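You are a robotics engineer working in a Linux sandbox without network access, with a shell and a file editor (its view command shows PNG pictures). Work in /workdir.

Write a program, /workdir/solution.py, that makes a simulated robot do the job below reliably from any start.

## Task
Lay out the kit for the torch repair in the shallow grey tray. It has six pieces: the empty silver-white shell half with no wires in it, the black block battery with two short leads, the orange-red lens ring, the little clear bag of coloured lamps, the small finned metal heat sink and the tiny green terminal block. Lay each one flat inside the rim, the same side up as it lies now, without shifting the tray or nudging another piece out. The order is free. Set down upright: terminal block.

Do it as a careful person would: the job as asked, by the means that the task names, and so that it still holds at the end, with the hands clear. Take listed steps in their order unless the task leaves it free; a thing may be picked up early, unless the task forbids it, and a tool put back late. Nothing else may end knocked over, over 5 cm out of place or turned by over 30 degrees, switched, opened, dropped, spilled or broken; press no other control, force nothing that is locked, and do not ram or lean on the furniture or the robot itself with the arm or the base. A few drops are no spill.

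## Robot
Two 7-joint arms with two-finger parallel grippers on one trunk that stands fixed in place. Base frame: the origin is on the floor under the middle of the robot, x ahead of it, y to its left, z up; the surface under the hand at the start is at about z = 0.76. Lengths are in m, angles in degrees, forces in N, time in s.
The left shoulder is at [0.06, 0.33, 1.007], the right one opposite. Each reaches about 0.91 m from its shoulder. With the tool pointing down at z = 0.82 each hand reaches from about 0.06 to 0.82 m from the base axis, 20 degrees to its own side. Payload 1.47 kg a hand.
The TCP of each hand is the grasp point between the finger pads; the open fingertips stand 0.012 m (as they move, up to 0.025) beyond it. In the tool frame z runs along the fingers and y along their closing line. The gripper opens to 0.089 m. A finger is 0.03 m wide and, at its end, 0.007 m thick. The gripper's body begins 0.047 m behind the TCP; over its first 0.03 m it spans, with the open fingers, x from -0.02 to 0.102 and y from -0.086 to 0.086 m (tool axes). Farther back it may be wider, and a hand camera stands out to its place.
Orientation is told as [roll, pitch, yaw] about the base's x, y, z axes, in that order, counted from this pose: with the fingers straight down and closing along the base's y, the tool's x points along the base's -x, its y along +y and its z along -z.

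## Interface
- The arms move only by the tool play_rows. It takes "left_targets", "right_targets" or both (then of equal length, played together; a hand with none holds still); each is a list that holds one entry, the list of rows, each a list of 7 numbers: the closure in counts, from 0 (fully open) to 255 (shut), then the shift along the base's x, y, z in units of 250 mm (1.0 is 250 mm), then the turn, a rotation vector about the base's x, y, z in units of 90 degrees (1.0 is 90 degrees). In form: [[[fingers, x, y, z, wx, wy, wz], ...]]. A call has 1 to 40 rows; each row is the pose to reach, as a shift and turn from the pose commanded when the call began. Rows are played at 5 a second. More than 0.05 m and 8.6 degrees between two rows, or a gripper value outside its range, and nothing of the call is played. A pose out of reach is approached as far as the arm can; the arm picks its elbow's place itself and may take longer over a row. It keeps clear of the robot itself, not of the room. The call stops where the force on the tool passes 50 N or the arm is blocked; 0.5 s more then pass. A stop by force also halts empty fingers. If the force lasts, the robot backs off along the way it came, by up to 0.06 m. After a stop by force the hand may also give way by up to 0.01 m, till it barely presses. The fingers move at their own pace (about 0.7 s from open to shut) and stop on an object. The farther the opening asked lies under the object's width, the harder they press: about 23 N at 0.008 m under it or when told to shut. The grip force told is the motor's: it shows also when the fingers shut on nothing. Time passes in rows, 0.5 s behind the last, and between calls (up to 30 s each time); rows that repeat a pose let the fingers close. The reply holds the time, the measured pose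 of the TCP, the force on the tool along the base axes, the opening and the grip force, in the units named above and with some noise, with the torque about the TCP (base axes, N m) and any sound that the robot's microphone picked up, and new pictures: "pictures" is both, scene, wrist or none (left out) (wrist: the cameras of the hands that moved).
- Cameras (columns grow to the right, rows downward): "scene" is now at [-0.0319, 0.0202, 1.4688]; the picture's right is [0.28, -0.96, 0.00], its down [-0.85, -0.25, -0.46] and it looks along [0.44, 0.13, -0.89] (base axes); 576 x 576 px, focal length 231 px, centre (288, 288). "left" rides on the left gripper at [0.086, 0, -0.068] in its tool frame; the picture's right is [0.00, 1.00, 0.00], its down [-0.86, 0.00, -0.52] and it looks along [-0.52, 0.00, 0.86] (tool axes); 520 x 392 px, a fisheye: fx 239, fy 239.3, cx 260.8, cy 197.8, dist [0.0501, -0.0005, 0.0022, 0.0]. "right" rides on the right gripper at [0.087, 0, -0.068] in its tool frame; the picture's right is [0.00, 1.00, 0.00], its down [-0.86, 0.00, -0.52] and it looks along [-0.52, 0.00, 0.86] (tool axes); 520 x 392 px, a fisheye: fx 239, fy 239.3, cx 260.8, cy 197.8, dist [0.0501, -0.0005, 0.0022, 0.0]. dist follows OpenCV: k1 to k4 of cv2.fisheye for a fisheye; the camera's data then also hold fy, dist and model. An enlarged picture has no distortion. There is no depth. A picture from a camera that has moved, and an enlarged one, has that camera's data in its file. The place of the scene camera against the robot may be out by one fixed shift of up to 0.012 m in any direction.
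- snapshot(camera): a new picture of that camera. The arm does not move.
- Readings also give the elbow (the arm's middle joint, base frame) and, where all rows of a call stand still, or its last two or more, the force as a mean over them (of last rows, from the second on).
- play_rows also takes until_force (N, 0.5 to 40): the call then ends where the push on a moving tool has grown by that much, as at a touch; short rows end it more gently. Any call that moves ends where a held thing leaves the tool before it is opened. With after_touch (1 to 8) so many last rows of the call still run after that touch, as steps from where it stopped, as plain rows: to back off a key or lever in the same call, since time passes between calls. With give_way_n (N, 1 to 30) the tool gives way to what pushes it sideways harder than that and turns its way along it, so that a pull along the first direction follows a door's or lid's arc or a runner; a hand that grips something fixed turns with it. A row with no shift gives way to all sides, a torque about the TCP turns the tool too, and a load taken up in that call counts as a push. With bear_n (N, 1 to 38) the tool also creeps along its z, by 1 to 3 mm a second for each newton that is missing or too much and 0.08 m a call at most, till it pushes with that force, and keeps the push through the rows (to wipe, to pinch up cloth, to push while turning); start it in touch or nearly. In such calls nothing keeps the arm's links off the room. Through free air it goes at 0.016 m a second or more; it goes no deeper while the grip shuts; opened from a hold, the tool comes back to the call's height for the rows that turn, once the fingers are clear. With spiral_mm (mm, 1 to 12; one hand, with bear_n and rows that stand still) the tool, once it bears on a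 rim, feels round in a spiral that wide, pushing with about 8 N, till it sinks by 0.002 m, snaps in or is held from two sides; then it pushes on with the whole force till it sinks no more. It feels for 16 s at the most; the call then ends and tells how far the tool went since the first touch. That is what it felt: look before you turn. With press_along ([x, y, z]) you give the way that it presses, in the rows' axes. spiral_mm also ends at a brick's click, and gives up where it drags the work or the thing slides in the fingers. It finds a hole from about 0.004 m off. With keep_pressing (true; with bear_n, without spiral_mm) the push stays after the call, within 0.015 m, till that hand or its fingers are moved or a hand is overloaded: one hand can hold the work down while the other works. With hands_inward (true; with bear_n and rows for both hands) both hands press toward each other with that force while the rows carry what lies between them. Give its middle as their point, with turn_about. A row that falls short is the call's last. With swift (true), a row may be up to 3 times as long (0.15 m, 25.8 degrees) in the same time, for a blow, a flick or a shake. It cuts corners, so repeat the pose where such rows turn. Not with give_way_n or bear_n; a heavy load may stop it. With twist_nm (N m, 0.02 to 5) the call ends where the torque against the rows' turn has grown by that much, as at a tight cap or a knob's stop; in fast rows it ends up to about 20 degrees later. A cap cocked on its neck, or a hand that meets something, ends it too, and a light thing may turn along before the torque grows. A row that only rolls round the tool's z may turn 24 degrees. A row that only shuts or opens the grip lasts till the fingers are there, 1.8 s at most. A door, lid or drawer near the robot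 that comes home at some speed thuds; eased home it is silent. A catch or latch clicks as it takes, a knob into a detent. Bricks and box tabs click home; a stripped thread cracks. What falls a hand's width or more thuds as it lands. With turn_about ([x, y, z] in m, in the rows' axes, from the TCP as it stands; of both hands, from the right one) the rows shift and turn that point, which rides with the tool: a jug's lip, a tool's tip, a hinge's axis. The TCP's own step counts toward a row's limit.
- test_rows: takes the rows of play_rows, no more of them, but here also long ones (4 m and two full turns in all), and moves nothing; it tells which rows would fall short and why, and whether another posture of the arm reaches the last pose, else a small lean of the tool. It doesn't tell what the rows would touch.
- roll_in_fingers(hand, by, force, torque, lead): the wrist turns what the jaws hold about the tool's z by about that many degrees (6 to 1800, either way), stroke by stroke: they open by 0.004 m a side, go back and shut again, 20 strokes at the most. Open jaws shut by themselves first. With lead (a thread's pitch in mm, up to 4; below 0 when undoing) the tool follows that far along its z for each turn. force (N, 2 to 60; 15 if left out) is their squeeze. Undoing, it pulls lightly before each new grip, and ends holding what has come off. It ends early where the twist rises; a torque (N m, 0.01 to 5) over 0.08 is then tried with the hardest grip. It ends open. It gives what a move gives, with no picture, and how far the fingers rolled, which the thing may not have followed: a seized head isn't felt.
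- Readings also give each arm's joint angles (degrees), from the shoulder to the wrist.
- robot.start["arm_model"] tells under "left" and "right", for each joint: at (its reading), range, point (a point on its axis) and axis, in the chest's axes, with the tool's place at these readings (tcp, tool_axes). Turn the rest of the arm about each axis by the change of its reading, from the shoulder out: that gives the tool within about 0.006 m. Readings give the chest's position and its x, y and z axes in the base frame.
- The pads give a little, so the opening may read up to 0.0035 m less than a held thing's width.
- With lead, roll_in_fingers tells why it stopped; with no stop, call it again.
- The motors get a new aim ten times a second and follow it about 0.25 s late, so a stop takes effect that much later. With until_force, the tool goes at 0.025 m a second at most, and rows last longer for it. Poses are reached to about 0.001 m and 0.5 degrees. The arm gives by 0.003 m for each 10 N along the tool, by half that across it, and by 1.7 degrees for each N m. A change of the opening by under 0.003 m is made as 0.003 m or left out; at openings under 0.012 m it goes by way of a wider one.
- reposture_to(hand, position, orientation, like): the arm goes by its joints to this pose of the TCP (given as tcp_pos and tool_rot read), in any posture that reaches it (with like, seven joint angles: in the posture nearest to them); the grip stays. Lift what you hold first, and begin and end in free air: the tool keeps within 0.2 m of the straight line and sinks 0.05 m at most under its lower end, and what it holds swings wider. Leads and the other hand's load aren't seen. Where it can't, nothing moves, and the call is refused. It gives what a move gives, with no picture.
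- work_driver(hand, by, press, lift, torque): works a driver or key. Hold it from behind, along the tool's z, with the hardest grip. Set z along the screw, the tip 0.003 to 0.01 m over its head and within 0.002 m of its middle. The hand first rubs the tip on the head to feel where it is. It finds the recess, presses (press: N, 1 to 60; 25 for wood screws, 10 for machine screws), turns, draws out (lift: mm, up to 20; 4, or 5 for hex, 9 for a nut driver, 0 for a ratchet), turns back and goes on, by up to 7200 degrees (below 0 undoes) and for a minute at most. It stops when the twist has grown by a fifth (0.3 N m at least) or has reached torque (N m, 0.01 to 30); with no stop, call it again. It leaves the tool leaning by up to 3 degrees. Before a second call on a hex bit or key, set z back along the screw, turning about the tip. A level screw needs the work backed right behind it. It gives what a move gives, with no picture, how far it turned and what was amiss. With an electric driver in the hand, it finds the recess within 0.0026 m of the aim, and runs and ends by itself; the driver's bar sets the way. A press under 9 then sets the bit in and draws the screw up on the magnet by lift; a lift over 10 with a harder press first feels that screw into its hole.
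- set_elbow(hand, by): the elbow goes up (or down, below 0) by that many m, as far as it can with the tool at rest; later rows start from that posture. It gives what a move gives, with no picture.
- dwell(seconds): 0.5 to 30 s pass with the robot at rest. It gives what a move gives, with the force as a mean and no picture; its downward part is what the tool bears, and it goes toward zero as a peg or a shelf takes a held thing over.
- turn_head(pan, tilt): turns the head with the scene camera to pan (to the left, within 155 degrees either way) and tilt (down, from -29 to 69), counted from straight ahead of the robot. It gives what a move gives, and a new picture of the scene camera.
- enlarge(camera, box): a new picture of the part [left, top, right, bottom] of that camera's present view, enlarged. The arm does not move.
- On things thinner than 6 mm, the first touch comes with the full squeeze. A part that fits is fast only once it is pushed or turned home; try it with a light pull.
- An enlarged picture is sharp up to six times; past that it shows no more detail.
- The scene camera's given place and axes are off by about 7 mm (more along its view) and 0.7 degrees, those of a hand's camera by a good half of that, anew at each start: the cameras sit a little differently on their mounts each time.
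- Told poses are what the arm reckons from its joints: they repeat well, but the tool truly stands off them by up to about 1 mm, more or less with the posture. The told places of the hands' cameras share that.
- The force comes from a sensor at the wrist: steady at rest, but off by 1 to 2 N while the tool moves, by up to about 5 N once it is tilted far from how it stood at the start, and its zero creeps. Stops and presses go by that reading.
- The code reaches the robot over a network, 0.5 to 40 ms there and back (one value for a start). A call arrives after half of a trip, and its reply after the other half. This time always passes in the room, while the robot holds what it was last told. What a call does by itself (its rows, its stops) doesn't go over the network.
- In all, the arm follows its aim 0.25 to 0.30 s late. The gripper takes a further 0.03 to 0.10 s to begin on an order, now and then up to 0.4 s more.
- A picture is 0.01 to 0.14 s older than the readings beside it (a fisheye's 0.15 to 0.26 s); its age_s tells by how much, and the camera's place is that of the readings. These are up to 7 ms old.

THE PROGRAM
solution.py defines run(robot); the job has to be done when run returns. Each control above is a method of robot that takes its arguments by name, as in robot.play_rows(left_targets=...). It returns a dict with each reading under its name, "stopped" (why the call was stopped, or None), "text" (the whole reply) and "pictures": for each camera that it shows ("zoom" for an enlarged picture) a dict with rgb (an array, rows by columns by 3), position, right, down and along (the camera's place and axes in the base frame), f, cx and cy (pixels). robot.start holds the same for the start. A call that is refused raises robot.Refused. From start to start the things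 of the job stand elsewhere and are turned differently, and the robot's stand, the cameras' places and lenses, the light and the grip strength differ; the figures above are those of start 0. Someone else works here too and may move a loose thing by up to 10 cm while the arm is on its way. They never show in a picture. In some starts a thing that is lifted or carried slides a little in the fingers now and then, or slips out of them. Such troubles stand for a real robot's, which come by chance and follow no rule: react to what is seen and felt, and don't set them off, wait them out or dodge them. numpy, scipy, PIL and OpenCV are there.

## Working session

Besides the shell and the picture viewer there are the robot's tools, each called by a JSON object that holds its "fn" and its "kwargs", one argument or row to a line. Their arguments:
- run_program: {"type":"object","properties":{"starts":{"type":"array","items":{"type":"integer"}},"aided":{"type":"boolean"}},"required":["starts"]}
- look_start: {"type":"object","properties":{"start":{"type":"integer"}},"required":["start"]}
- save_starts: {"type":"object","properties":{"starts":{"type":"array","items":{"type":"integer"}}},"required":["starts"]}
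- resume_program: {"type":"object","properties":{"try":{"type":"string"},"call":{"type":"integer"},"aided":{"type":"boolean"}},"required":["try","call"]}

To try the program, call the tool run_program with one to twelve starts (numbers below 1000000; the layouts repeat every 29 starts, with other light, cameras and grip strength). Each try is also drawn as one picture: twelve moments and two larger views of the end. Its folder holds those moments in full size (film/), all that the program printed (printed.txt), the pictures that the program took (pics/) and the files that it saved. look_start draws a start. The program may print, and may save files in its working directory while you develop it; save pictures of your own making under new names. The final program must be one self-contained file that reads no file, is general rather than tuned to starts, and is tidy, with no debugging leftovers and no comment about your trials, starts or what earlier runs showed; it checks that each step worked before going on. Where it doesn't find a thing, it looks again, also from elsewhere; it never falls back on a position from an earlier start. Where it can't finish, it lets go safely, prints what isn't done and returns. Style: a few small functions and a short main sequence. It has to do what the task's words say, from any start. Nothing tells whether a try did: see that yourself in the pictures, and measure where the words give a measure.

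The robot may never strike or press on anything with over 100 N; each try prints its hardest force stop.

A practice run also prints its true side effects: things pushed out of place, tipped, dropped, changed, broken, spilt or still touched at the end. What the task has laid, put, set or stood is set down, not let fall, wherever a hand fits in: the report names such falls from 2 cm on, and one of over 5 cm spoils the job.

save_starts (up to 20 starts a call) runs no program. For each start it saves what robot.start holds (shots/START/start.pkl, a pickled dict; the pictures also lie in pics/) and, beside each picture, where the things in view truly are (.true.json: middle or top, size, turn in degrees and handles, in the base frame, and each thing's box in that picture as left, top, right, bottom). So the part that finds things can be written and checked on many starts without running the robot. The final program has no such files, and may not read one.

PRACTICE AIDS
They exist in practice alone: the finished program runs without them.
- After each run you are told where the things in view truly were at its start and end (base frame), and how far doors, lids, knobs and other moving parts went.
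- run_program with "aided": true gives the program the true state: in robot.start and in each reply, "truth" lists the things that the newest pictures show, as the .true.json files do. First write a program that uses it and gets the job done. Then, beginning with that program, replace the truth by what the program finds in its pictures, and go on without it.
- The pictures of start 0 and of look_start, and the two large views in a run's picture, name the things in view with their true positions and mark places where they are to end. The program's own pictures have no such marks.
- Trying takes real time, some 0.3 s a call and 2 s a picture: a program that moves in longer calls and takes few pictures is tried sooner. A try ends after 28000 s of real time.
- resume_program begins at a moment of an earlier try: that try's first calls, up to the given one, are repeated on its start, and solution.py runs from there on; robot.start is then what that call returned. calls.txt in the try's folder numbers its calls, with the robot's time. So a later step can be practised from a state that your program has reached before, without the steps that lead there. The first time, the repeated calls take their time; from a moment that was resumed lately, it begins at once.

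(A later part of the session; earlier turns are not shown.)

```bash
cd /workdir && cat motion.py
```

```text
def shows(picture, thing, place, ground=TABLE, share=1.0):
    """Whether the picture shows the thing at the place, give or take a centimetre."""
    sights = locate(picture, thing, place, 0.025, ground, share)
    return any(np.linalg.norm((sight - place)[:2]) < 0.01 for sight in sights)


def bench_picture(robot):
    """The whole bench as the scene camera sees it, pieced together from enlargements."""
    camera = robot.turn_head(pan=0, tilt=58)['pictures']['scene']
    corners = np.array(project(camera, [(*corner, TABLE) for corner in BENCH_MIDDLE + box(*2.1 * BENCH_REACH)]))
    size, tile = len(camera['rgb']), 96
    low, high = np.maximum(corners.min(1), 0), np.minimum(corners.max(1), size)
    counts = np.ceil((high - low) / tile).astype(int)
    first = np.clip((low + high - counts * tile) / 2, 0, size - counts * tile).astype(int)
    lefts, tops = (range(start, start + count * tile, tile) for start, count in zip(first, counts))
    tiles = [[robot.enlarge(camera='scene', box=[left, top, left + tile, top + tile])['pictures']['zoom']
              for left in lefts] for top in tops]
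    return dict(tiles[0][0], rgb=np.vstack([np.hstack([part['rgb'] for part in row]) for row in tiles]))


# ---------------------------------------------------------------- the hand's shape

def tool_rotation(angles):
    return Rotation.from_euler('ZYX', angles, degrees=True) * Rotation.from_rotvec([0, np.pi, 0])


def finger_reach(opening):
    """How far the fingertips stand beyond the TCP."""
    return np.sqrt(0.055 ** 2 - (opening / 2 - 0.0085) ** 2) - 0.0295


# Where a thing is taken or set down, its width between the pads, how the hand leans and is turned against it,
# and how far off their middle the pads hold it.
Grip = namedtuple('Grip', 'place width pitch roll turn shift', defaults=[OPEN, 0, 0, 0, 0])


def pose_over(grip, z, opening=None, back=0):
    """The pose that has the pads about the place and the lowest fingertip corner at z, drawn back along the tool."""
    angles, opening = (grip.place[2] + grip.turn, grip.pitch, grip.roll), opening or grip.width
    turn = tool_rotation(angles).as_matrix()
    pads = turn @ [-grip.shift, 0, finger_reach(opening)]
    drop = np.abs(turn[2]) @ [0.015, opening / 2 + 0.007, finger_reach(opening)]
    return np.array([*([*(grip.place[:2] - pads[:2]), z + drop] - back * turn[:, 2]), *angles])


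def camera_error(picture, pose, opening):
    """How far a hand camera sits from its told place, along its own axes, judged by the dark open fingers."""
    inner, end = 500 * opening, 1000 * finger_reach(opening) - 1.5
    sides = [((15, inner + 1.5, end), (15, inner + 5.5, end), (0, 0, 0.7)),
             ((12, inner, end), (-12, inner, end), (0, -0.7, 0)),
             ((-15, inner, end - 4), (-15, inner, end - 25), (0, -0.7, 0)),
             ((15, inner + 7, end - 3), (15, inner + 7, end - 9), (0, 0.7, 0))]
    outside, inside = (pose[:3] + tool_rotation(pose[3:]).apply(np.vstack(
        [(np.linspace(a, b, 8) + way * np.array(normal)) * [1, finger, 1] / 1000
         for a, b, normal in sides for finger in (1, -1)])) for way in (1, -1))
    shade = picture['rgb'].mean(-1, dtype='f4')
    shade = np.minimum(shade, np.float32(np.percentile(shade, 75)))
    error = np.zeros(3)
    for step, count in (0.001, 13), (0.0002, 7):
        errors = error + np.array(list(product(range(-count, count + 1), repeat=3))) * [step, step, 1.5 * step]
        shifts = (errors @ axes(picture))[:, None]
        light, dark = (sample(shade, *project(picture, points - shifts)) for points in (outside, inside))
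        error = errors[(light - dark).mean(1).argmax()]
    return error


# ---------------------------------------------------------------- moving

class Setback(Exception):
    """A step did not work out."""


class HemmedIn(Setback):
    """Something keeps the fingers from getting down beside a piece."""


class Arm:
    def __init__(self, robot, side):
        self.robot, self.side, self.sign = robot, side, 1 if side == 'left' else -1
        self.shoulder = np.array([0.06, 0.33 * self.sign])
        self.opening, self.parked = OPEN, False
        self.read(robot.start)
        self.camera_error = camera_error(robot.start['pictures'][side], self.pose, self.width)

    def read(self, reply):
        self.pose = np.array([*reply[f'{self.side}_tcp_pos'], *reply[f'{self.side}_tool_rot'][::-1]])
        self.width, self.gripping = reply[f'{self.side}_width'], reply[f'{self.side}_grip_force'] > 2

    def fingertips(self):
        return (self.pose[:3] + tool_rotation(self.pose[3:]).apply([0, 0, finger_reach(self.width)]))[:2]

    def polar(self, pose):
        """The pose about the shoulder: distance, bearing, z, twist of the wrist (0 to 360), pitch, roll."""
        x, y = pose[:2] - self.shoulder
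        bearing = np.degrees(np.arctan2(y, x))
        return np.array([np.hypot(x, y), bearing, pose[2], self.sign * (pose[3] - bearing) % 360, *pose[4:]])

    def cartesian(self, distance, bearing, z, twist, pitch, roll):
        return np.array([*(self.shoulder + spin([distance, 0], bearing)), z, bearing + self.sign * twist, pitch, roll])

    def strain(self, pose):
        """How awkward a pose near the table is: the wrist too near the body or too far, or twisted too much."""
        wrist = pose[:3] - tool_rotation(pose[3:]).apply([0, 0, 0.28])
        distance, _, _, twist, _, _ = self.polar(np.array([*wrist, *pose[3:]]))
        cramped = max(0.24 - distance, 0.21 - np.linalg.norm(wrist[:2] - self.shoulder * [1, -1]), 0.22 - wrist[0])
        return 1000 * max(cramped, distance - 0.65, 0) + 30 * distance + max(abs(twist - 180) - 110, 0)

    def path(self, poses, step, turn):
        """Poses at most a step and a turn apart that curve round the shoulder."""
        corners, path = [self.polar(pose) for pose in (self.pose, *poses)], []
        for a, b in zip(corners, corners[1:]):
            out, swing, up, twist, pitch, roll = b - a
            length = np.linalg.norm([out, np.radians(swing) * max(a[0], b[0]), up])
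            count = int(max(length / step, np.linalg.norm([swing + self.sign * twist, pitch, roll]) / turn)) + 1
            path += [self.cartesian(*polar) for polar in np.linspace(a, b, count + 1)[1:]]
        return path

    def rows(self, path):
        closure, back = 255 * (1 - self.opening / OPEN), tool_rotation(self.pose[3:]).inv()
        rows = [[closure, *(pose[:3] - self.pose[:3]) / 0.25,
                 *(tool_rotation(pose[3:]) * back).as_rotvec(degrees=True) / 90] for pose in path]
        return {f'{self.side}_targets': [np.array(rows).tolist()]}

    def reaches(self, *poses):
        return 'every row is in reach' in self.robot.test_rows(**self.rows(self.path(poses, 0.15, 45)))['text']

    def play(self, pose, step=0.03, **options):
        """Moves toward the pose and tells why it was stopped, if it was."""
        path = self.path([pose], step, 7.5)
        for first in range(0, len(path), 22):
            reply = self.robot.play_rows(**self.rows(path[first:first + 22]), **options)
            self.read(reply)
            if reply['stopped']:
                return reply['stopped']

    def move(self, pose, step=0.03):
        stopped = self.play(pose, step)
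        if stopped or np.linalg.norm(self.pose[:3] - pose[:3]) > 0.005 or abs(wrap(self.pose[3] - pose[3])) > 4:
            raise Setback(stopped or 'the arm fell short')

    def feel_down(self, pose):
        """Lowers the hand until it touches something or is a little below the pose; tells how far above it is."""
        self.play(raised(pose, -0.004), 0.004, until_force=3)
        return self.pose[2] - pose[2]

    def set_fingers(self, opening):
        self.opening = min(opening, OPEN)
        self.play(self.pose)

    def let_go(self):
        self.set_fingers(self.width + 0.007)
        self.play(raised(self.pose, 0.04), 0.012)

    def rise(self):
        """Goes straight up or, where the robot's own body is in the way, up and forward."""
        above = raised(self.pose, HIGH - 0.01 - self.pose[2])
        try:
            self.move(above)
        except Setback:
            self.move(above + [0.05, 0, 0, 0, 0, 0])

    def swing(self, pose):
        """Rises, opens the hand and goes to a high pose, if it can by the joints and with the elbow up."""
        self.parked = False
        if self.pose[2] < HIGH - 0.02:
            self.rise()
        if self.opening < OPEN:
            self.set_fingers(OPEN)
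        _, bearing, _, twist, pitch, roll = self.polar(pose).tolist()
        try:
            self.read(self.robot.reposture_to(
                hand=self.side, position=pose[:3].tolist(), orientation=[roll, pitch, float(wrap(pose[3]))],
                like=[-self.sign * bearing, -18, 0, 124, 0, 75, twist - 176]))
        except self.robot.Refused as refusal:
            if not self.reaches(pose):
                raise Setback(refusal) from None
            self.move(pose)

    def park(self):
        if not self.parked:
            self.swing(self.cartesian(0.36, 48 * self.sign, 1.05, 102, 0, 0))
            self.parked = True

    def view(self, spot, span):
        """An enlarged picture of the table within a span of the spot."""
        self.robot.dwell(seconds=0.5)
        camera = self.robot.snapshot(camera=self.side)['pictures'][self.side]
        rim = np.array(project(camera, [(*point, TABLE + 0.01) for point in spot[:2] + circle(span)]))
        size = np.array(camera['rgb'].shape[1::-1])
        half = int(np.clip(np.ptp(rim, axis=1).max() / 2, 60, size.min() / 2 - 10))
        u, v = np.clip((rim.min(1) + rim.max(1)) / 2, half, size - half).astype(int).tolist()
        picture = self.robot.enlarge(camera=self.side, box=[u - half, v - half, u + half, v + half])['pictures']['zoom']
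        return dict(picture, position=picture['position'] + self.camera_error @ axes(picture))

    def sight(self, thing, spot, reach, ground=TABLE, share=1.0):
        return locate(self.view(spot, reach + radius(thing) / 1000 + 0.01), thing, spot, reach, ground, share)

    def look_for(self, thing, spot, reach, ground=TABLE, share=1.0):
        places = self.sight(thing, spot, reach, ground, share)
        if not places:
            raise Setback(f'the {thing.name} is not where it was expected')
        return places[0]


def raised(pose, height):
    return pose + [0, 0, height, 0, 0, 0]


# ---------------------------------------------------------------- picking and placing

Plan = namedtuple('Plan', 'cost arm pick put')


def offset(place, origin, thing):
    """From the origin to the place, turning no farther than the thing's grasp needs."""
    return np.array([*(place[:2] - origin[:2]), wrap(place[2] - origin[2], min(thing.symmetry, 180))])


def turned(place, step):
    return [place + [0, 0, turn] for turn in range(0, 360, step)]


def slot(piece, tray):
    return tray + [*spin(piece.slot[:2], tray[2]) / 1000, piece.slot[2]]


def overlap(*boxes):
    """How two (place, size) rectangles overlap: 0 not at all, 1 in part, 2 one within the other."""
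    rectangles = [((1000 * x, 1000 * y), size[:2], yaw) for (x, y, yaw), size in boxes]
    return cv2.rotatedRectangleIntersection(*rectangles)[0]


def grips(piece, place, turn=0, shift=0):
    return [Grip(start, piece.size[0 if turn else 1] / 1000, turn=turn, shift=shift)
            for start in turned(place, 180 if piece.symmetry >= 180 else 15)]


def plans(arms, piece, holds, goals, tip=0):
    """Ways to take the piece by one of the holds to one of the goals, pitching it over by the tip, easiest first."""
    found = []
    rolls = [roll for roll in (0, -6, 6, -12, 12) if np.radians(abs(roll)) * (holds[0].width + 0.007) < 0.005]
    for arm, hold, goal, pitch, roll in product(arms, holds, goals, range(-15, min(35, 70 - tip), 5), rolls):
        pick = hold._replace(pitch=pitch, roll=roll, shift=hold.shift or np.clip(0.0006 * pitch, -0.009, 0.009))
        put = pick._replace(place=goal, pitch=pitch + tip, roll=0)
        first, last = pose_over(pick, TABLE), pose_over(put, TABLE)
        twist = abs(arm.polar(first)[3] - arm.polar(last)[3])
        leaning = (abs(pitch) / 2 + 1.5 * abs(roll)) * (12 if piece.rounded else 1)
        found.append(Plan(arm.strain(first) + arm.strain(last) + twist / 20 + leaning, arm, pick, put))
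    return sorted(found, key=lambda plan: plan.cost)


def check_grip(arm, grip):
    if not arm.gripping or abs(arm.width - grip.width) > 0.006:
        raise Setback('it is not in the fingers')


def grasp(arm, piece, pick, ground):
    arm.set_fingers(pick.width + SPARE[ground])
    arm.feel_down(pose_over(pick, ground + piece.size[2] / 1000 + 0.012, arm.opening))
    if piece.marks:
        arm.look_for(piece, pick.place, 0.008, ground, share=0.7)
    gap = arm.feel_down(pose_over(pick, ground, arm.opening))
    if gap > 0.004:
        raise HemmedIn('the fingers do not get down beside it')
    arm.move(pose_over(pick, ground + gap + 0.0005))
    arm.set_fingers(pick.width - 0.008)
    check_grip(arm, pick)


def carry(arm, piece, pick, put, ground):
    """Takes the held piece low over the bench and lowers it; tells whether it came down to the ground."""
    z = TABLE + (0.048 if max(pick.place[0], put.place[0]) > 0.5 or piece.size[0] > 100 else 0.04)
    for grip, step in (pick, 0.012), (put, 0.025):
        arm.move(pose_over(grip, z), step)
        check_grip(arm, grip)
    gap = arm.feel_down(pose_over(put, ground))
    check_grip(arm, put)
    return gap < 0.011


class Job:
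    """Keeps track of the tray, of where the pieces were first and last seen, and of how each has fared."""

    def __init__(self, robot):
        self.robot, self.arms = robot, [Arm(robot, 'left'), Arm(robot, 'right')]
        self.tray, self.homes, self.hints, self.tries = None, {}, {}, Counter()
        self.touched, self.hemmed_in, self.laid = set(), set(), set()

    def park(self, but=None):
        for arm in self.arms:
            if arm is not but:
                arm.park()

    def scan(self, things):
        self.park()
        picture = bench_picture(self.robot)
        for thing in things:
            self.hints[thing.name] = locate(picture, thing, BENCH_MIDDLE, BENCH_REACH, share=0.9)

    def overlook(self, spot, twist):
        """Brings a hand high over the spot, leaning where that is far, and returns its arm."""
        arm = min(self.arms, key=lambda arm: np.linalg.norm(spot[:2] - arm.shoulder) + 0.2 * arm.parked)
        distance, bearing, *_ = arm.polar(np.array([*spot[:2], 0, 0]))
        pitch, roll = spin([-np.clip(150 * (distance - 0.55), 0, 35), 0], -arm.sign * twist) * [1, -1]
        self.park(but=arm)
        arm.swing(pose_over(Grip([*spot[:2], bearing + arm.sign * twist], OPEN, pitch, roll), TABLE, back=0.18))
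        return arm

    def spots(self, thing):
        yield from self.hints[thing.name]
        self.scan([thing])
        yield from self.hints[thing.name]
        yield from np.array(SEARCH_SPOTS)

    def sightings(self, thing, doubtful=False):
        """Places where a hand's camera sees the thing. If doubtful, the first spot yields faint ones and itself."""
        twist = (180, 180, 120, 240)[self.tries[thing.name] % 4]
        for spot in self.spots(thing):
            with suppress(Setback):
                yield from self.overlook(spot, twist).sight(thing, spot, 0.115, share=0.5 if doubtful else 1)
            if doubtful:
                yield spot
            doubtful = False
        raise Setback(f'the {thing.name} is nowhere to be seen')

    def close_views(self, spot):
        for twist in SIDES:
            with suppress(Setback):
                arm = self.overlook(spot, twist)
                arm.feel_down(pose_over(Grip([*spot[:2], arm.pose[3]]), TABLE + 0.052))
                yield arm.view(spot, 0.045)

    def find(self, thing):
        """The thing as it lies, and its place. A block that has been touched may have tipped."""
        doubtful = thing.block and thing.name in self.touched
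        for place in self.sightings(thing, doubtful):
            if not doubtful:
                return thing, place
            if pictures := list(self.close_views(place)):
                fit, lying, place = how_it_lies(pictures, thing, place, self.ground(place))
                if fit > thing.block.least_fit:
                    return lying, place

    def measure_tray(self):
        """Sights the tray from two opposite sides, so that the camera's errors cancel."""
        _, rough = self.find(TRAY)
        rough = rough if self.tray is None else self.tray + offset(rough, self.tray, TRAY)
        sights = [self.overlook(rough, twist).look_for(TRAY, rough, 0.02) for twist in (90, 270)]
        self.tray = rough + np.mean([offset(sight, rough, TRAY) for sight in sights], 0)
        self.hints[TRAY.name] = [self.tray]

    def choose_layout(self):
        """Of the two ways to turn the layout in the tray, takes the one that suits the arms."""
        def cost(tray):
            return sum(plans(self.arms, piece, grips(piece, place), turned(slot(piece, tray), 180))[0].cost
                       for piece in PIECES for place in self.hints[piece.name][:1])
        self.tray = min(turned(self.tray, 180), key=cost)

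    def ground(self, place):
        return TRAY_FLOOR if overlap(((*place[:2], 0), (1, 1)), (self.tray, TRAY.size)) else TABLE

    def has_room(self, grip):
        """Whether the fingers, which thicken upward, can open round the piece clear of the wall and laid pieces."""
        opening, yaw = grip.width + SPARE[self.ground(grip.place)], grip.place[2] + grip.turn
        middle = *(grip.place[:2] - spin([grip.shift, 0], yaw)), yaw
        low, high = ((middle, (33, 1000 * opening + 2 * thickness)) for thickness in (9, 17))
        return opening < OPEN and overlap(high, (self.tray, TRAY_INSIDE)) != 1 and not any(
            overlap(low if piece.size[2] < 15 else high, (slot(piece, self.tray), piece.size))
            for piece in PIECES if piece.name in self.laid)

    def choices(self, piece, place):
        """Plans for the piece's next move: into its slot or, if tipped or hemmed in, to a cleared place."""
        cleared = [goal for other in PIECES if other.name in {piece.name, *self.laid}
                   and other.size[0] + 35 > piece.size[0] for goal in turned(self.homes[other.name], 30)]
        if piece.marks:
            usual = plans(self.arms, piece, grips(piece, place), turned(slot(piece, self.tray), 180))
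        else:
            usual = plans(self.arms, piece, grips(piece, place, shift=0.009)[:1], cleared, tip=60)
        usual = [plan for plan in usual if self.has_room(plan.pick)]
        if usual and piece.name not in self.hemmed_in:
            return sorted(usual, key=lambda plan: plan.cost + (0 if self.has_room(plan.put) else 20))
        others = [grip for way in OTHER_GRIPS for grip in grips(piece, place, *way) if self.has_room(grip)]
        if not others:
            raise Setback('there is no room for the fingers')
        return plans(self.arms, piece, [others[self.tries[piece.name] % len(others)]], cleared)

    def get_ready(self, piece, place):
        """Brings a hand high over the piece, on the easiest plan that the arm can follow to its end."""
        for plan in self.choices(piece, place)[:25]:
            way = (plan.pick, 0), (plan.pick._replace(roll=0), 0.045), (plan.put, 0.045), (plan.put, 0)
            self.park(but=plan.arm)
            with suppress(Setback):
                plan.arm.swing(pose_over(plan.pick, TABLE, OPEN, back=0.18))
                if plan.arm.reaches(*(pose_over(grip, TABLE + z) for grip, z in way)):
                    return plan
        raise Setback(f'the {piece.name} is out of reach')

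    def close_in(self, piece, place):
        """Hovers over the piece until it shows right under the hand, and returns the plan for it."""
        for _ in range(3):
            plan = self.get_ready(piece, place)
            plan.arm.move(pose_over(plan.pick, TABLE + 0.048, OPEN))
            seen = plan.arm.look_for(piece, place, 0.02, self.ground(place), share=0.7) if piece.marks else place
            error, place = offset(seen, place, piece), seen
            if all(np.abs(error) < [0.012, 0.012, 15]):
                return plan._replace(pick=plan.pick._replace(place=plan.pick.place + error))
        raise Setback(f'the {piece.name} shows somewhere else at each look')

    def fetch(self, piece):
        """Makes the piece's next move."""
        lying, place = self.find(piece)
        self.hints[piece.name] = [place]
        self.homes.setdefault(piece.name, place)
        _, arm, pick, put = self.close_in(lying, place)
        self.touched.add(piece.name)
        grasp(arm, lying, pick, self.ground(pick.place))
        self.hemmed_in.discard(piece.name)
        pick = pick._replace(roll=0)
        try:
            if not carry(arm, lying, pick, put, self.ground(put.place)):
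                print(f'Something is in the way of the {piece.name}; putting it back.')
                carry(arm, lying, put, pick, self.ground(pick.place))
            elif self.ground(put.place) == TRAY_FLOOR:
                self.laid.add(piece.name)
        finally:
            self.hints[piece.name].insert(0, arm.fingertips())
        arm.let_go()

    def inspect(self):
        """Checks from above, from up to three sides, that the tray and each laid piece are at their places."""
        unseen = [piece for piece in PIECES if piece.name in self.laid]
        for twist in SIDES:
            picture = self.overlook(self.tray, twist).view(self.tray, 0.15)
            if not shows(picture, TRAY, self.tray):
                self.measure_tray()
                continue
            unseen = [piece for piece in unseen if not shows(picture, piece, slot(piece, self.tray), TRAY_FLOOR, 0.55)]
            if not unseen:
                break
        for piece in unseen:
            print(f'The {piece.name} is not at its place in the tray.')
            self.laid.remove(piece.name)

    def recover(self):
        """Sets down whatever is still held and draws the hands off."""
        for arm in self.arms:
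            if arm.gripping:
                arm.feel_down(raised(arm.pose, TABLE - arm.pose[2]))
            if arm.pose[2] < HIGH - 0.05:
                arm.let_go()

    def lay_out(self):
        while wanted := [piece for piece in PIECES if piece.name not in self.laid and self.tries[piece.name] < TRIES]:
            piece = wanted[0]
            self.tries[piece.name] += 1
            try:
                self.fetch(piece)
                self.inspect()
            except Setback as setback:
                print(f'Setback with the {piece.name}: {setback}')
                if isinstance(setback, HemmedIn):
                    self.hemmed_in.add(piece.name)
                self.recover()


def run(robot):
    job = Job(robot)
    try:
        job.scan([TRAY, *PIECES])
        job.measure_tray()
        job.choose_layout()
        job.lay_out()
    except (Setback, robot.Refused) as trouble:
        print(f'Stopped: {trouble}')
        job.recover()
    with suppress(Setback):
        job.park()
    missing = [piece.name for piece in PIECES if piece.name not in job.laid]
    print(f'Not laid in the tray: {", ".join(missing)}.' if missing else 'All six pieces lie in the tray.')
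```

```bash
cd /workdir && cat harness.py && cat x3.py && cat sm.py && cat pv.py
```

```text
# ================= dev harness
import pickle, time, traceback
_TN = {'parts tray': 'tray', 'upper torch shell': 'shell half', 'lens ring': 'lens ring', 'small parts bag': 'bag of lamps', 'torch battery': 'battery', 'used heat sink': 'heat sink', 'terminal block': 'terminal block'}
_T, _L, _REC, _N = {}, [], [], [0, 0]
def _log(*a):
    _L.append(' '.join(map(str, a)))
def _true(name):
    t = _T.get(name)
    if t is None: return None
    o = {'battery': (-.008, -.0095), 'shell half': (0, -.00195)}.get(name, (0, 0))
    return np.array([*(np.array(t['centre'][:2]) + spin(o, t['yaw'])), t['yaw'] + (90 if name in ('bag of lamps', 'heat sink') else 0)])
class _Proxy:
    def __init__(s, r): s.r = r; s.start = r.start; s.Refused = r.Refused; s.note(r.start)
    def note(s, r):
        if r.get('pictures'): _N[1] += 1
        for t in r.get('truth', []):
            if t['name'] in _TN and 'centre' in t and 'size' in t: _T[_TN[t['name']]] = t
    def __getattr__(s, n):
        def f(**k):
            _N[0] += 1
            try: r = getattr(s.r, n)(**k)
            except s.r.Refused as e: _log(_N[0], n, 'REFUSED', e, k if n != 'play_rows' else ''); raise
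            s.note(r)
            h = k.get('hand') or ('left' if 'left_targets' in k else 'right')
            if n in ('play_rows', 'reposture_to'):
                _log(_N[0], n[:4], h[0], len(k.get(h + '_targets', [[]])[0]), 'F' if 'until_force' in k else '', r[h + '_tcp_pos'], r[h + '_tool_rot'], r[h + '_width'], r[h + '_grip_force'], r[h + '_contact_force'], np.round(r[h + '_joint angles']).astype(int).tolist(), r['time_s'], (r['stopped'] or '')[:90], *[l for l in r['text'].split('\n') if 'sound' in l or 'heard' in l])
            if n == 'test_rows' and 'every row is in reach' not in r['text']: _log(_N[0], 'TEST', r['text'][:300])
            return r
        return f
_locate, _matches, _ready, _fetch = locate, matches, Job.get_ready, Job.fetch
_S = []
def matches(*a):
    m = _matches(*a)
    if a[-1] == 1: _S.extend(m)
    return m
def locate(picture, thing, centre, reach, ground=TABLE, share=1.0):
    _S.clear(); t0 = time.process_time()
    out = _locate(picture, thing, centre, reach, ground, share)
    t = _true(thing.name); S = sorted(_S, key=lambda m: -m[0])
    def err(p):
        if t is None: return np.round(p, 3).tolist()
        d = offset(p, t, thing); return np.round([*spin(d[:2], -t[2]) * 1000, d[2]], 1).tolist()
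    _log('   LOC', f'pic{_N[1] - 1}', thing.name, reach, 'need %.2f' % (share * thing.least_score), [('%.2f' % s, err(p)) for s, p in S], '%.1fs' % (time.process_time() - t0))
    _REC.append(dict(pic=_N[1] - 1, cam={k: v for k, v in picture.items() if k != 'rgb'}, name=thing.name, centre=centre, reach=reach, ground=ground, share=share, found=S, true=t, truth=dict(_T)))
    return out
def _r(self, piece, place):
    p = _ready(self, piece, place); _log('   PLAN', piece.name, '%.0f' % p.cost, p.arm.side, p.pick.place.round(3), p.put.place.round(3), (p.pick.pitch, p.pick.roll) + ((p.put.pitch, int(p.pick.shift * 1000), p.pick.turn) if self.ground(p.put.place) == TABLE else ())); return p
def _f(self, piece):
    t = _true('tray')
    _log('== FETCH', piece.name, 'tray', self.tray.round(4), 'err', None if t is None else (offset(self.tray, t, TRAY) * [1000, 1000, 1]).round(1))
    _JOB[:] = [self]
    _fetch(self, piece)
_JOB = []
_hil = how_it_lies
def how_it_lies(pictures, piece, spot, ground):
    fit, lying, place = _hil(pictures, piece, spot, ground); t = _T.get(piece.name)
    if t: _log('   LIES', f'pic{_N[1] - 1}', piece.name, len(pictures), 'fit %.2f' % fit, np.round(lying.size), 'up' if lying.marks else 'tipped', 'truth', t['tilt'], t['foot_top_z'], 'spot off', ((spot[:2] - t['centre'][:2]) * 1000).round(), 'err', ((place[:2] - t['centre'][:2]) * 1000).round(), 'yaw', place[2], t['yaw'])
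    return fit, lying, place
Job.get_ready, Job.fetch = _r, _f
_run, _print = run, print
def print(*a):
    _log('PRINT', *a); _print(*[str(x)[:140] for x in a])
def run(robot):
    np.set_printoptions(suppress=True)
    try: _run(_Proxy(robot))
    except Exception: _log(traceback.format_exc()); raise
    finally:
        t = _true('tray')
        if _JOB and t is not None:
            t = _JOB[0].tray + offset(t, _JOB[0].tray, TRAY)
            for p in PIECES:
                q = _true(p.name)
                if q is not None:
                    d = offset(q, slot(p, t), p); _log('END', p.name, np.round([*spin(d[:2], -t[2]) * 1000, d[2]], 1), 'tilt', _T[p.name]['tilt'], _T[p.name]['foot_top_z'])
        open('log.txt', 'w').write('\n'.join(_L) + '\n'); pickle.dump(_REC, open('rec.pkl', 'wb'))

# ---- experiment: drop pieces on purpose to practise recovery
_DROPS, _RNG = Counter(), []
_WHICH = {'heat sink': 1, 'terminal block': 1}
_INTRAY = 0.3
_TILTS = [(60, 0), (60, 0), (0, 50), (0, -50), (45, 30), (-25, 40), (0, 0)]
_carry = carry
def carry(arm, piece, pick, put, ground):
    if not _RNG: _RNG.append(np.random.RandomState(int(pick.place[0] * 1e3) + _SEED))
    rng, job = _RNG[0], _JOB[0]
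    if _DROPS[piece.name] >= _WHICH.get(piece.name, 0) or ground != TRAY_FLOOR:
        return _carry(arm, piece, pick, put, ground)
    _DROPS[piece.name] += 1
    width = pick.width
    arm.move(pose_over(pick, TABLE + .042, width), .012)
    for _ in range(30):
        if rng.rand() < _INTRAY: xy = job.tray[:2] + spin(rng.uniform(-1, 1, 2) * [.087, .062], job.tray[2])
        else:
            f = rng.rand() * .8; xy = pick.place[:2] * (1 - f) + put.place[:2] * f + rng.uniform(-.03, .03, 2)
            if job.ground(xy) == TRAY_FLOOR: continue
        if xy[0] < .3: continue
        pitch, roll = _TILTS[rng.randint(len(_TILTS))]
        pose = pose_over(Grip(np.array([*xy, pick.place[2] + rng.uniform(-60, 60)]), width, pitch, roll), TABLE + (.045 if roll == 0 else .05), width)
        if arm.reaches(pose): break
    arm.move(pose, .025); arm.set_fingers(width + .03); job.robot.dwell(seconds=1); job.robot.snapshot(camera=arm.side)
    t = _T[piece.name]; c = np.array(t['centre'][:2])
    _log('   DROP', piece.name, (pitch, roll), 'lands', ((c - xy) * 1000).round(), 'in tray', (spin(c - job.tray[:2], -job.tray[2]) * 1000).round(), 'tilt', t['tilt'], t['foot_top_z'])
    arm.move(raised(arm.pose, .02) + [*rng.uniform(-.03, .03, 2), 0, 0, 0, 0])
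    raise Setback('dropped for practice')
_SEED = 0
TRIES = 7
import sys,glob,re,pickle,collections,numpy as np
runs=[r for p in sys.argv[1:] for r in sorted(glob.glob(f'runs/{p}*'),key=lambda s:int(s.split('start')[1]))]
for r in runs:
    L=open(r+'/log.txt').read().split('\n')
    ends=[l for l in L if l.startswith('END')]
    e=[[float(x) for x in re.search(r'\[(.*?)\]',l).group(1).split()] for l in ends]
    tilt=[l.split('tilt')[1].split()[0] for l in ends]
    te=[l.split('err')[1] for l in L if l.startswith('== FETCH') and 'None' not in l]
    print(r[5:],'maxerr',np.abs(e).max(0) if e else None,'tilt',''.join(tilt),'tray',te[-1] if te else None,'plans',[(l.split('[')[0].split()[-2:][0]+l.split('[')[0].split()[-1][0]+l[l.rfind('('):].replace(' ','').replace('(0,0)','')) for l in L if 'PLAN' in l])
    for l in L:
        if (l.startswith('PRINT') and 'All six' not in l) or 'REFUSED' in l or 'TEST' in l or 'Trace' in l or 'LIES' in l or 'DROP' in l or 'sound' in l or 'heard' in l: print('     ',l[:200])
import sys,glob,os,cv2,numpy as np
from dv import tile
def groups(run):
    g={}
    for f in sorted(glob.glob(run+'/pics/*.png')): g.setdefault(os.path.basename(f).split('_')[0],[]).append(f)
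    return [g[k] for k in sorted(g,key=int)]
if __name__=='__main__':
    ims=[]
    for a in sys.argv[1:]:
        r,ns=a.split(':'); G=groups('runs/'+r)
        for n in ns.split(','):
            im=cv2.resize(cv2.imread(G[int(n)][0]),(520,520)); cv2.putText(im,r+':'+n,(5,15),0,.5,(0,255,255),1); ims.append(im)
    cv2.imwrite('v/p.png',tile(ims,min(3,len(ims))))
```

```bash
cd /workdir && grep -nE "DROP|LIES|PLAN|PRINT|LOC|FETCH" runs/023_start27/log.txt | cut -c1-220 | head -90
```

```text
3:   LOC pic11 tray [0.32 0.55] need 0.51 [('0.78', [0.307, 0.036, 0.0]), ('0.46', [0.299, -0.112, 0.0]), ('0.45', [0.299, 0.184, 0.0])] 0.6s
4:   LOC pic11 heat sink [0.32 0.55] need 0.36 [('0.51', [-12.7, 8.1, -3.3]), ('0.31', [-36.9, 785.9, 66.9]), ('0.30', [-57.7, 611.5, 45.7])] 3.8s
5:   LOC pic11 lens ring [0.32 0.55] need 0.27 [('0.56', [-8.2, -9.0, 0.2]), ('0.12', [-96.6, -129.0, 0.4]), ('0.12', [-93.0, -83.8, 0.2])] 0.6s
6:   LOC pic11 battery [0.32 0.55] need 0.59 [('0.92', [7.1, 13.6, -1.0]), ('0.51', [-146.5, -392.3, -61.4]), ('0.42', [729.9, 223.9, -16.7])] 0.6s
7:   LOC pic11 bag of lamps [0.32 0.55] need 0.27 [('0.77', [16.8, 4.2, 2.2]), ('0.17', [562.9, -223.1, -86.5]), ('0.16', [521.9, -296.8, -23.8])] 2.8s
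8:   LOC pic11 shell half [0.32 0.55] need 0.45 [('0.59', [8.2, -13.1, -0.9]), ('0.40', [-255.3, 692.9, -22.4]), ('0.37', [-19.3, 769.4, -19.0])] 4.6s
9:   LOC pic11 terminal block [0.32 0.55] need 0.38 [('0.76', [13.0, 9.5, 0.5]), ('0.40', [7.4, 8.9, 8.0]), ('0.28', [96.5, -147.8, -77.0])] 0.5s
11:   LOC pic13 tray 0.115 need 0.57 [('0.81', [2.0, -0.4, 0.0]), ('0.36', [4.8, -130.6, 0.0]), ('0.16', [138.4, -128.2, -50.3])] 0.4s
13:   LOC pic15 tray 0.02 need 0.57 [('0.82', [-1.3, -1.6, 0.0])] 0.2s
15:   LOC pic17 tray 0.02 need 0.57 [('0.88', [0.8, 3.0, 0.0])] 0.2s
16:== FETCH heat sink tray [  0.3272   0.0233 180.    ] err [ 0.2 -0.7  0. ]
19:   LOC pic19 heat sink 0.115 need 0.40 [('0.62', [-0.7, -0.8, 0.6]), ('0.40', [-0.5, -8.8, 0.6]), ('0.39', [-0.8, 7.2, 0.6])] 0.5s
21:   PLAN heat sink 34 right [  0.236  -0.249 142.603] [  0.254   0.011 180.   ] (-10, 6)
23:   LOC pic21 heat sink 0.02 need 0.28 [('0.53', [-0.8, -0.6, 0.6]), ('0.17', [-9.7, -11.4, -45.6]), ('0.16', [-15.4, -3.7, -45.6])] 0.1s
26:   LOC pic23 heat sink 0.008 need 0.28 [('0.46', [-1.5, -1.0, 0.6])] 0.1s
34:PRINT Setback with the heat sink: stopped in row 4 (right hand): the held thing left the tool; the commanded pose is now the measured one
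37:== FETCH heat sink tray [  0.3272   0.0233 180.    ] err [ 0.2 -0.7  0. ]
41:   LOC pic25 heat sink 0.115 need 0.20 [('0.25', [-116.3, -66.9, -89.0]), ('0.15', [-100.3, -65.8, -89.0]), ('0.14', [1.4, -2.4, -89.0])] 0.5s
53:   LIES pic31 heat sink 3 fit 0.30 [22. 20. 13.] tipped truth 90 [0.76, 0.78] spot off [-65. 117.] err [-64. 113.] yaw 270.0 179.0
66:   LIES pic37 heat sink 3 fit 0.18 [13. 20. 22.] tipped truth 90 [0.76, 0.78] spot off [ 8. 36.] err [11. 27.] yaw 90.0 179.0
69:   LOC pic39 heat sink 0.115 need 0.40 [('0.24', [1.6, -1.2, -89.8]), ('0.21', [42.6, -136.5, 42.0]), ('0.18', [-79.2, -58.8, -38.9])] 0.5s
71:   LOC pic50 heat sink [0.32 0.55] need 0.36 [('0.31', [-511.6, 293.1, -81.3]), ('0.31', [-638.3, 414.7, -60.1]), ('0.30', [34.4, 181.8, -15.8])] 3.6s
73:   LOC pic52 heat sink 0.115 need 0.40 [('0.18', [-681.6, -76.7, 88.3]), ('0.12', [-721.0, -76.6, 88.3]), ('0.10', [-635.9, -55.7, 7.4])] 0.5s
75:   LOC pic54 heat sink 0.115 need 0.40 [('0.24', [-530.9, 34.1, 13.1]), ('0.19', [-498.0, -36.1, -56.2]), ('0.19', [-386.6, -62.0, 3.5])] 0.5s
77:   LOC pic56 heat sink 0.115 need 0.40 [('0.24', [-150.4, -67.6, -89.0]), ('0.21', [-201.4, -37.9, 7.4]), ('0.19', [-204.9, 155.0, -2.3])] 0.5s
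80:   LOC pic58 heat sink 0.115 need 0.40 [('0.26', [2.7, -3.0, -85.9]), ('0.19', [-76.2, 159.7, -25.4]), ('0.16', [-88.9, -55.2, 1.6])] 0.5s
82:   LOC pic60 heat sink 0.115 need 0.40 [('0.22', [205.3, -61.0, -75.5]), ('0.10', [118.4, 161.9, 42.0]), ('0.10', [182.9, -40.0, 1.6])] 0.5s
85:   LOC pic62 heat sink 0.115 need 0.40 [('0.30', [-598.1, 273.4, -75.5]), ('0.23', [-584.3, 276.6, -75.5]), ('0.20', [-593.1, 354.1, 15.1])] 0.6s
87:   LOC pic64 heat sink 0.115 need 0.40 [('0.29', [-563.8, 283.4, -73.6]), ('0.28', [-508.0, 326.0, -81.3]), ('0.26', [-500.6, 292.3, -83.2])] 0.6s
89:   LOC pic66 heat sink 0.115 need 0.40 [('0.25', [-292.7, 324.5, -58.2]), ('0.20', [-269.0, 340.4, -58.2]), ('0.19', [-351.2, 353.7, -35.0])] 0.6s
92:   LOC pic68 heat sink 0.115 need 0.40 [('0.31', [33.9, 237.2, -6.1]), ('0.26', [46.6, 193.2, -6.1]), ('0.26', [52.3, 235.7, -6.1])] 0.6s
94:   LOC pic70 heat sink 0.115 need 0.40 [('0.20', [261.4, 370.0, 80.6]), ('0.20', [116.5, 339.9, -2.3]), ('0.18', [143.6, 366.2, -19.6])] 0.6s
97:   LOC pic72 heat sink 0.115 need 0.40 [('0.24', [-630.0, 416.5, -65.9]), ('0.23', [-706.7, 550.7, -89.0]), ('0.22', [-623.1, 379.4, -75.5])] 0.6s
99:   LOC pic74 heat sink 0.115 need 0.40 [('0.34', [-364.1, 437.7, 40.1]), ('0.30', [-385.2, 411.7, -46.6]), ('0.25', [-513.3, 342.3, -89.0])] 0.6s
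101:   LOC pic76 heat sink 0.115 need 0.40 [('0.26', [-176.3, 449.0, -54.3]), ('0.25', [-297.1, 346.7, 36.3]), ('0.24', [-352.8, 399.5, -27.3])] 0.6s
103:   LOC pic78 heat sink 0.115 need 0.40 [('0.27', [-68.4, 537.9, 89.1]), ('0.22', [-69.4, 558.7, 89.1]), ('0.21', [-23.0, 471.5, 86.4])] 0.6s
106:   LOC pic80 heat sink 0.115 need 0.40 [('0.27', [254.4, 450.1, -11.9]), ('0.25', [245.5, 397.3, -25.4]), ('0.24', [250.0, 519.6, -0.4])] 0.6s
107:PRINT Setback with the heat sink: the heat sink is nowhere to be seen
108:== FETCH heat sink tray [  0.3272   0.0233 180.    ] err [ 0.2 -0.7  0. ]
110:   LOC pic91 heat sink [0.32 0.55] need 0.36 [('0.31', [-638.3, 414.7, -60.1]), ('0.31', [-511.6, 292.5, -77.4]), ('0.30', [34.4, 181.8, -15.8])] 4.0s
112:   LOC pic93 heat sink 0.115 need 0.20 [('0.17', [-675.4, -64.4, 1.6]), ('0.17', [-634.0, -63.7, 1.6]), ('0.16', [-654.0, -64.2, -2.3])] 0.6s
124:   LIES pic99 heat sink 3 fit 0.12 [13. 20. 22.] tipped truth 90 [0.76, 0.78] spot off [ 44. 678.] err [ 39. 672.] yaw 114.0 179.0
127:   LOC pic101 heat sink 0.115 need 0.40 [('0.22', [-506.0, -40.0, -58.2]), ('0.22', [-512.4, -28.7, -65.9]), ('0.22', [-518.7, -12.3, -69.7])] 0.6s
129:   LOC pic103 heat sink 0.115 need 0.40 [('0.19', [-205.2, 150.0, -0.4]), ('0.19', [-192.6, 147.7, -50.5]), ('0.17', [-327.8, 148.5, 36.3])] 0.6s
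132:   LOC pic105 heat sink 0.115 need 0.40 [('0.26', [-4.1, -4.3, 1.6]), ('0.21', [-3.5, 4.7, -0.4]), ('0.13', [-45.9, -49.4, 34.3])] 0.6s
134:   LOC pic107 heat sink 0.115 need 0.40 [('0.22', [198.9, -51.5, -2.3]), ('0.17', [161.9, -52.4, -2.3]), ('0.17', [181.3, -52.0, 7.4])] 0.6s
137:   LOC pic109 heat sink 0.115 need 0.40 [('0.28', [-583.3, 273.7, -75.5]), ('0.23', [-766.3, 283.9, -2.3]), ('0.22', [-612.0, 289.8, -77.4])] 0.6s
139:   LOC pic111 heat sink 0.115 need 0.40 [('0.26', [-509.3, 324.8, -77.4]), ('0.26', [-501.6, 291.1, -77.4]), ('0.25', [-513.7, 344.3, -77.4])] 0.6s
141:   LOC pic113 heat sink 0.115 need 0.40 [('0.25', [-272.6, 339.1, -37.0]), ('0.25', [-286.6, 350.9, 30.5]), ('0.22', [-294.9, 325.7, 78.7])] 0.6s
144:   LOC pic115 heat sink 0.115 need 0.40 [('0.32', [48.3, 190.1, -2.3]), ('0.29', [50.1, 232.5, -6.1]), ('0.28', [-49.0, 355.6, 7.4])] 0.6s
146:   LOC pic117 heat sink 0.115 need 0.40 [('0.20', [235.2, 277.7, -46.6]), ('0.19', [113.8, 343.6, -33.1]), ('0.19', [191.2, 346.6, -73.6])] 0.6s
149:   LOC pic119 heat sink 0.115 need 0.40 [('0.26', [-710.0, 556.3, -89.0]), ('0.25', [-699.8, 521.3, -81.3]), ('0.24', [-630.7, 422.1, -50.5])] 0.6s
151:   LOC pic121 heat sink 0.115 need 0.40 [('0.30', [-387.7, 416.5, -54.3]), ('0.27', [-369.1, 404.8, -46.6]), ('0.27', [-513.6, 341.5, -77.4])] 0.6s
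153:   LOC pic123 heat sink 0.115 need 0.40 [('0.30', [-312.8, 400.0, -54.3]), ('0.29', [-363.9, 438.3, 44.0]), ('0.25', [-211.8, 524.2, -62.0])] 0.6s
155:   LOC pic125 heat sink 0.115 need 0.40 [('0.25', [-22.0, 494.1, -81.3]), ('0.25', [-21.5, 566.5, -85.9]), ('0.25', [-36.6, 472.0, -85.9])] 0.6s
158:   LOC pic127 heat sink 0.115 need 0.40 [('0.26', [112.7, 476.4, -19.6]), ('0.25', [232.1, 521.1, 1.6]), ('0.24', [232.1, 441.7, -27.3])] 0.6s
159:PRINT Setback with the heat sink: the heat sink is nowhere to be seen
160:== FETCH heat sink tray [  0.3272   0.0233 180.    ] err [ 0.2 -0.7  0. ]
162:   LOC pic138 heat sink [0.32 0.55] need 0.36 [('0.31', [-638.9, 415.3, -60.1]), ('0.31', [-511.6, 293.1, -81.3]), ('0.29', [34.4, 181.8, -15.8])] 4.1s
164:   LOC pic140 heat sink 0.115 need 0.20 [('0.18', [-696.2, -75.4, -89.8]), ('0.14', [-706.4, -75.7, -89.0]), ('0.14', [-783.2, -76.1, 88.3])] 0.6s
176:   LIES pic146 heat sink 3 fit 0.12 [13. 20. 22.] tipped truth 90 [0.76, 0.78] spot off [ 44. 678.] err [ 39. 672.] yaw 126.0 179.0
179:   LOC pic148 heat sink 0.115 need 0.40 [('0.21', [-520.4, 30.1, 34.3]), ('0.18', [-499.8, -72.5, -89.0]), ('0.16', [-501.2, -3.1, -56.2])] 0.6s
181:   LOC pic150 heat sink 0.115 need 0.40 [('0.21', [-203.8, 149.5, -2.3]), ('0.18', [-197.2, -46.6, 7.4]), ('0.18', [-228.0, 148.8, -2.3])] 0.5s
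184:   LOC pic152 heat sink 0.115 need 0.40 [('0.23', [2.1, -3.2, 80.6]), ('0.20', [1.8, -12.8, 11.2]), ('0.17', [-78.3, 152.3, -17.7])] 0.6s
186:   LOC pic154 heat sink 0.115 need 0.40 [('0.23', [220.7, -61.0, -89.0]), ('0.17', [231.9, -60.2, 84.4]), ('0.11', [94.7, -41.6, 3.5])] 0.6s
189:   LOC pic156 heat sink 0.115 need 0.40 [('0.21', [-582.0, 269.7, -75.5]), ('0.20', [-612.4, 314.6, -73.6]), ('0.19', [-627.5, 356.7, -67.8])] 0.6s
191:   LOC pic158 heat sink 0.115 need 0.40 [('0.30', [-508.5, 323.8, -79.4]), ('0.29', [-502.3, 290.1, -81.3]), ('0.28', [-513.5, 342.9, -73.6])] 0.6s
193:   LOC pic160 heat sink 0.115 need 0.40 [('0.34', [-274.1, 337.3, -50.5]), ('0.24', [-297.9, 344.3, 30.5]), ('0.22', [-354.7, 355.9, 17.0])] 0.6s
196:   LOC pic162 heat sink 0.115 need 0.40 [('0.28', [47.3, 189.5, -2.3]), ('0.27', [30.7, 233.8, -6.1]), ('0.23', [74.3, 302.3, 7.4])] 0.6s
198:   LOC pic164 heat sink 0.115 need 0.40 [('0.21', [116.2, 300.1, 36.3]), ('0.20', [114.4, 343.4, -33.1]), ('0.18', [142.2, 354.1, -2.3])] 0.6s
201:   LOC pic166 heat sink 0.115 need 0.40 [('0.27', [-709.4, 553.7, -89.8]), ('0.23', [-703.5, 535.6, -69.7]), ('0.21', [-591.5, 355.3, 17.0])] 0.6s
203:   LOC pic168 heat sink 0.115 need 0.40 [('0.29', [-380.1, 412.2, -40.8]), ('0.28', [-512.6, 340.7, -77.4]), ('0.26', [-369.5, 404.0, -50.5])] 0.5s
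205:   LOC pic170 heat sink 0.115 need 0.40 [('0.29', [-216.0, 522.7, -50.5]), ('0.27', [-317.8, 400.1, -56.2]), ('0.25', [-334.7, 371.8, -85.1])] 0.6s
207:   LOC pic172 heat sink 0.115 need 0.40 [('0.27', [-23.2, 525.3, -89.8]), ('0.23', [-44.2, 494.5, -63.9]), ('0.22', [-24.3, 576.5, -89.0])] 0.5s
211:   LOC pic174 heat sink 0.115 need 0.40 [('0.27', [91.3, 488.9, -65.9]), ('0.25', [240.8, 440.1, -54.3]), ('0.24', [202.0, 457.4, -85.9])] 0.6s
212:PRINT Setback with the heat sink: the heat sink is nowhere to be seen
213:== FETCH heat sink tray [  0.3272   0.0233 180.    ] err [ 0.2 -0.7  0. ]
215:   LOC pic185 heat sink [0.32 0.55] need 0.36 [('0.30', [-638.5, 414.9, -60.1]), ('0.30', [-511.0, 293.1, -77.4]), ('0.30', [34.4, 182.4, -15.8])] 3.7s
217:   LOC pic187 heat sink 0.115 need 0.20 [('0.19', [-693.0, -76.1, 85.2]), ('0.16', [-704.0, -75.5, 88.3]), ('0.14', [-783.0, -76.1, 88.3])] 0.5s
229:   LIES pic193 heat sink 3 fit 0.11 [13. 20. 22.] tipped truth 90 [0.76, 0.78] spot off [ 44. 678.] err [ 43. 674.] yaw 54.0 179.0
232:   LOC pic195 heat sink 0.115 need 0.40 [('0.21', [-521.0, 30.1, 32.4]), ('0.18', [-498.4, -74.3, -87.1]), ('0.18', [-522.5, -19.7, -60.1])] 0.6s
234:   LOC pic197 heat sink 0.115 need 0.40 [('0.20', [-201.9, 151.9, -11.9]), ('0.18', [-197.2, -47.2, -2.3]), ('0.17', [-340.9, 13.3, -89.0])] 0.6s
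237:   LOC pic199 heat sink 0.115 need 0.40 [('0.26', [0.6, 1.0, -89.8]), ('0.23', [1.0, -10.4, 3.5]), ('0.17', [-80.5, 152.8, -27.3])] 0.6s
239:   LOC pic201 heat sink 0.115 need 0.40 [('0.25', [220.1, -61.2, -89.0]), ('0.16', [231.9, -60.8, -89.0]), ('0.10', [94.5, -41.6, 3.5])] 0.6s
242:   LOC pic203 heat sink 0.115 need 0.40 [('0.21', [-586.0, 272.6, -60.1]), ('0.19', [-774.3, 294.9, 44.0]), ('0.19', [-617.3, 286.5, -79.4])] 0.6s
244:   LOC pic205 heat sink 0.115 need 0.40 [('0.30', [-501.1, 290.1, -73.6]), ('0.29', [-508.7, 324.4, -79.4]), ('0.26', [-495.5, 265.6, -77.4])] 0.5s
246:   LOC pic207 heat sink 0.115 need 0.40 [('0.32', [-273.7, 338.1, -46.6]), ('0.27', [-298.5, 344.2, 30.5]), ('0.23', [-353.1, 357.3, 7.4])] 0.5s
249:   LOC pic209 heat sink 0.115 need 0.40 [('0.27', [31.3, 233.8, -6.1]), ('0.27', [47.3, 188.5, 7.4]), ('0.24', [68.2, 347.2, -29.3])] 0.6s
251:   LOC pic211 heat sink 0.115 need 0.40 [('0.21', [116.8, 299.3, 34.3]), ('0.18', [116.0, 342.3, -31.2]), ('0.18', [210.4, 344.9, 72.9])] 0.5s
254:   LOC pic213 heat sink 0.115 need 0.40 [('0.29', [-709.4, 553.7, -89.8]), ('0.23', [-701.8, 530.4, -69.7]), ('0.21', [-588.3, 343.6, 13.1])] 0.5s
```

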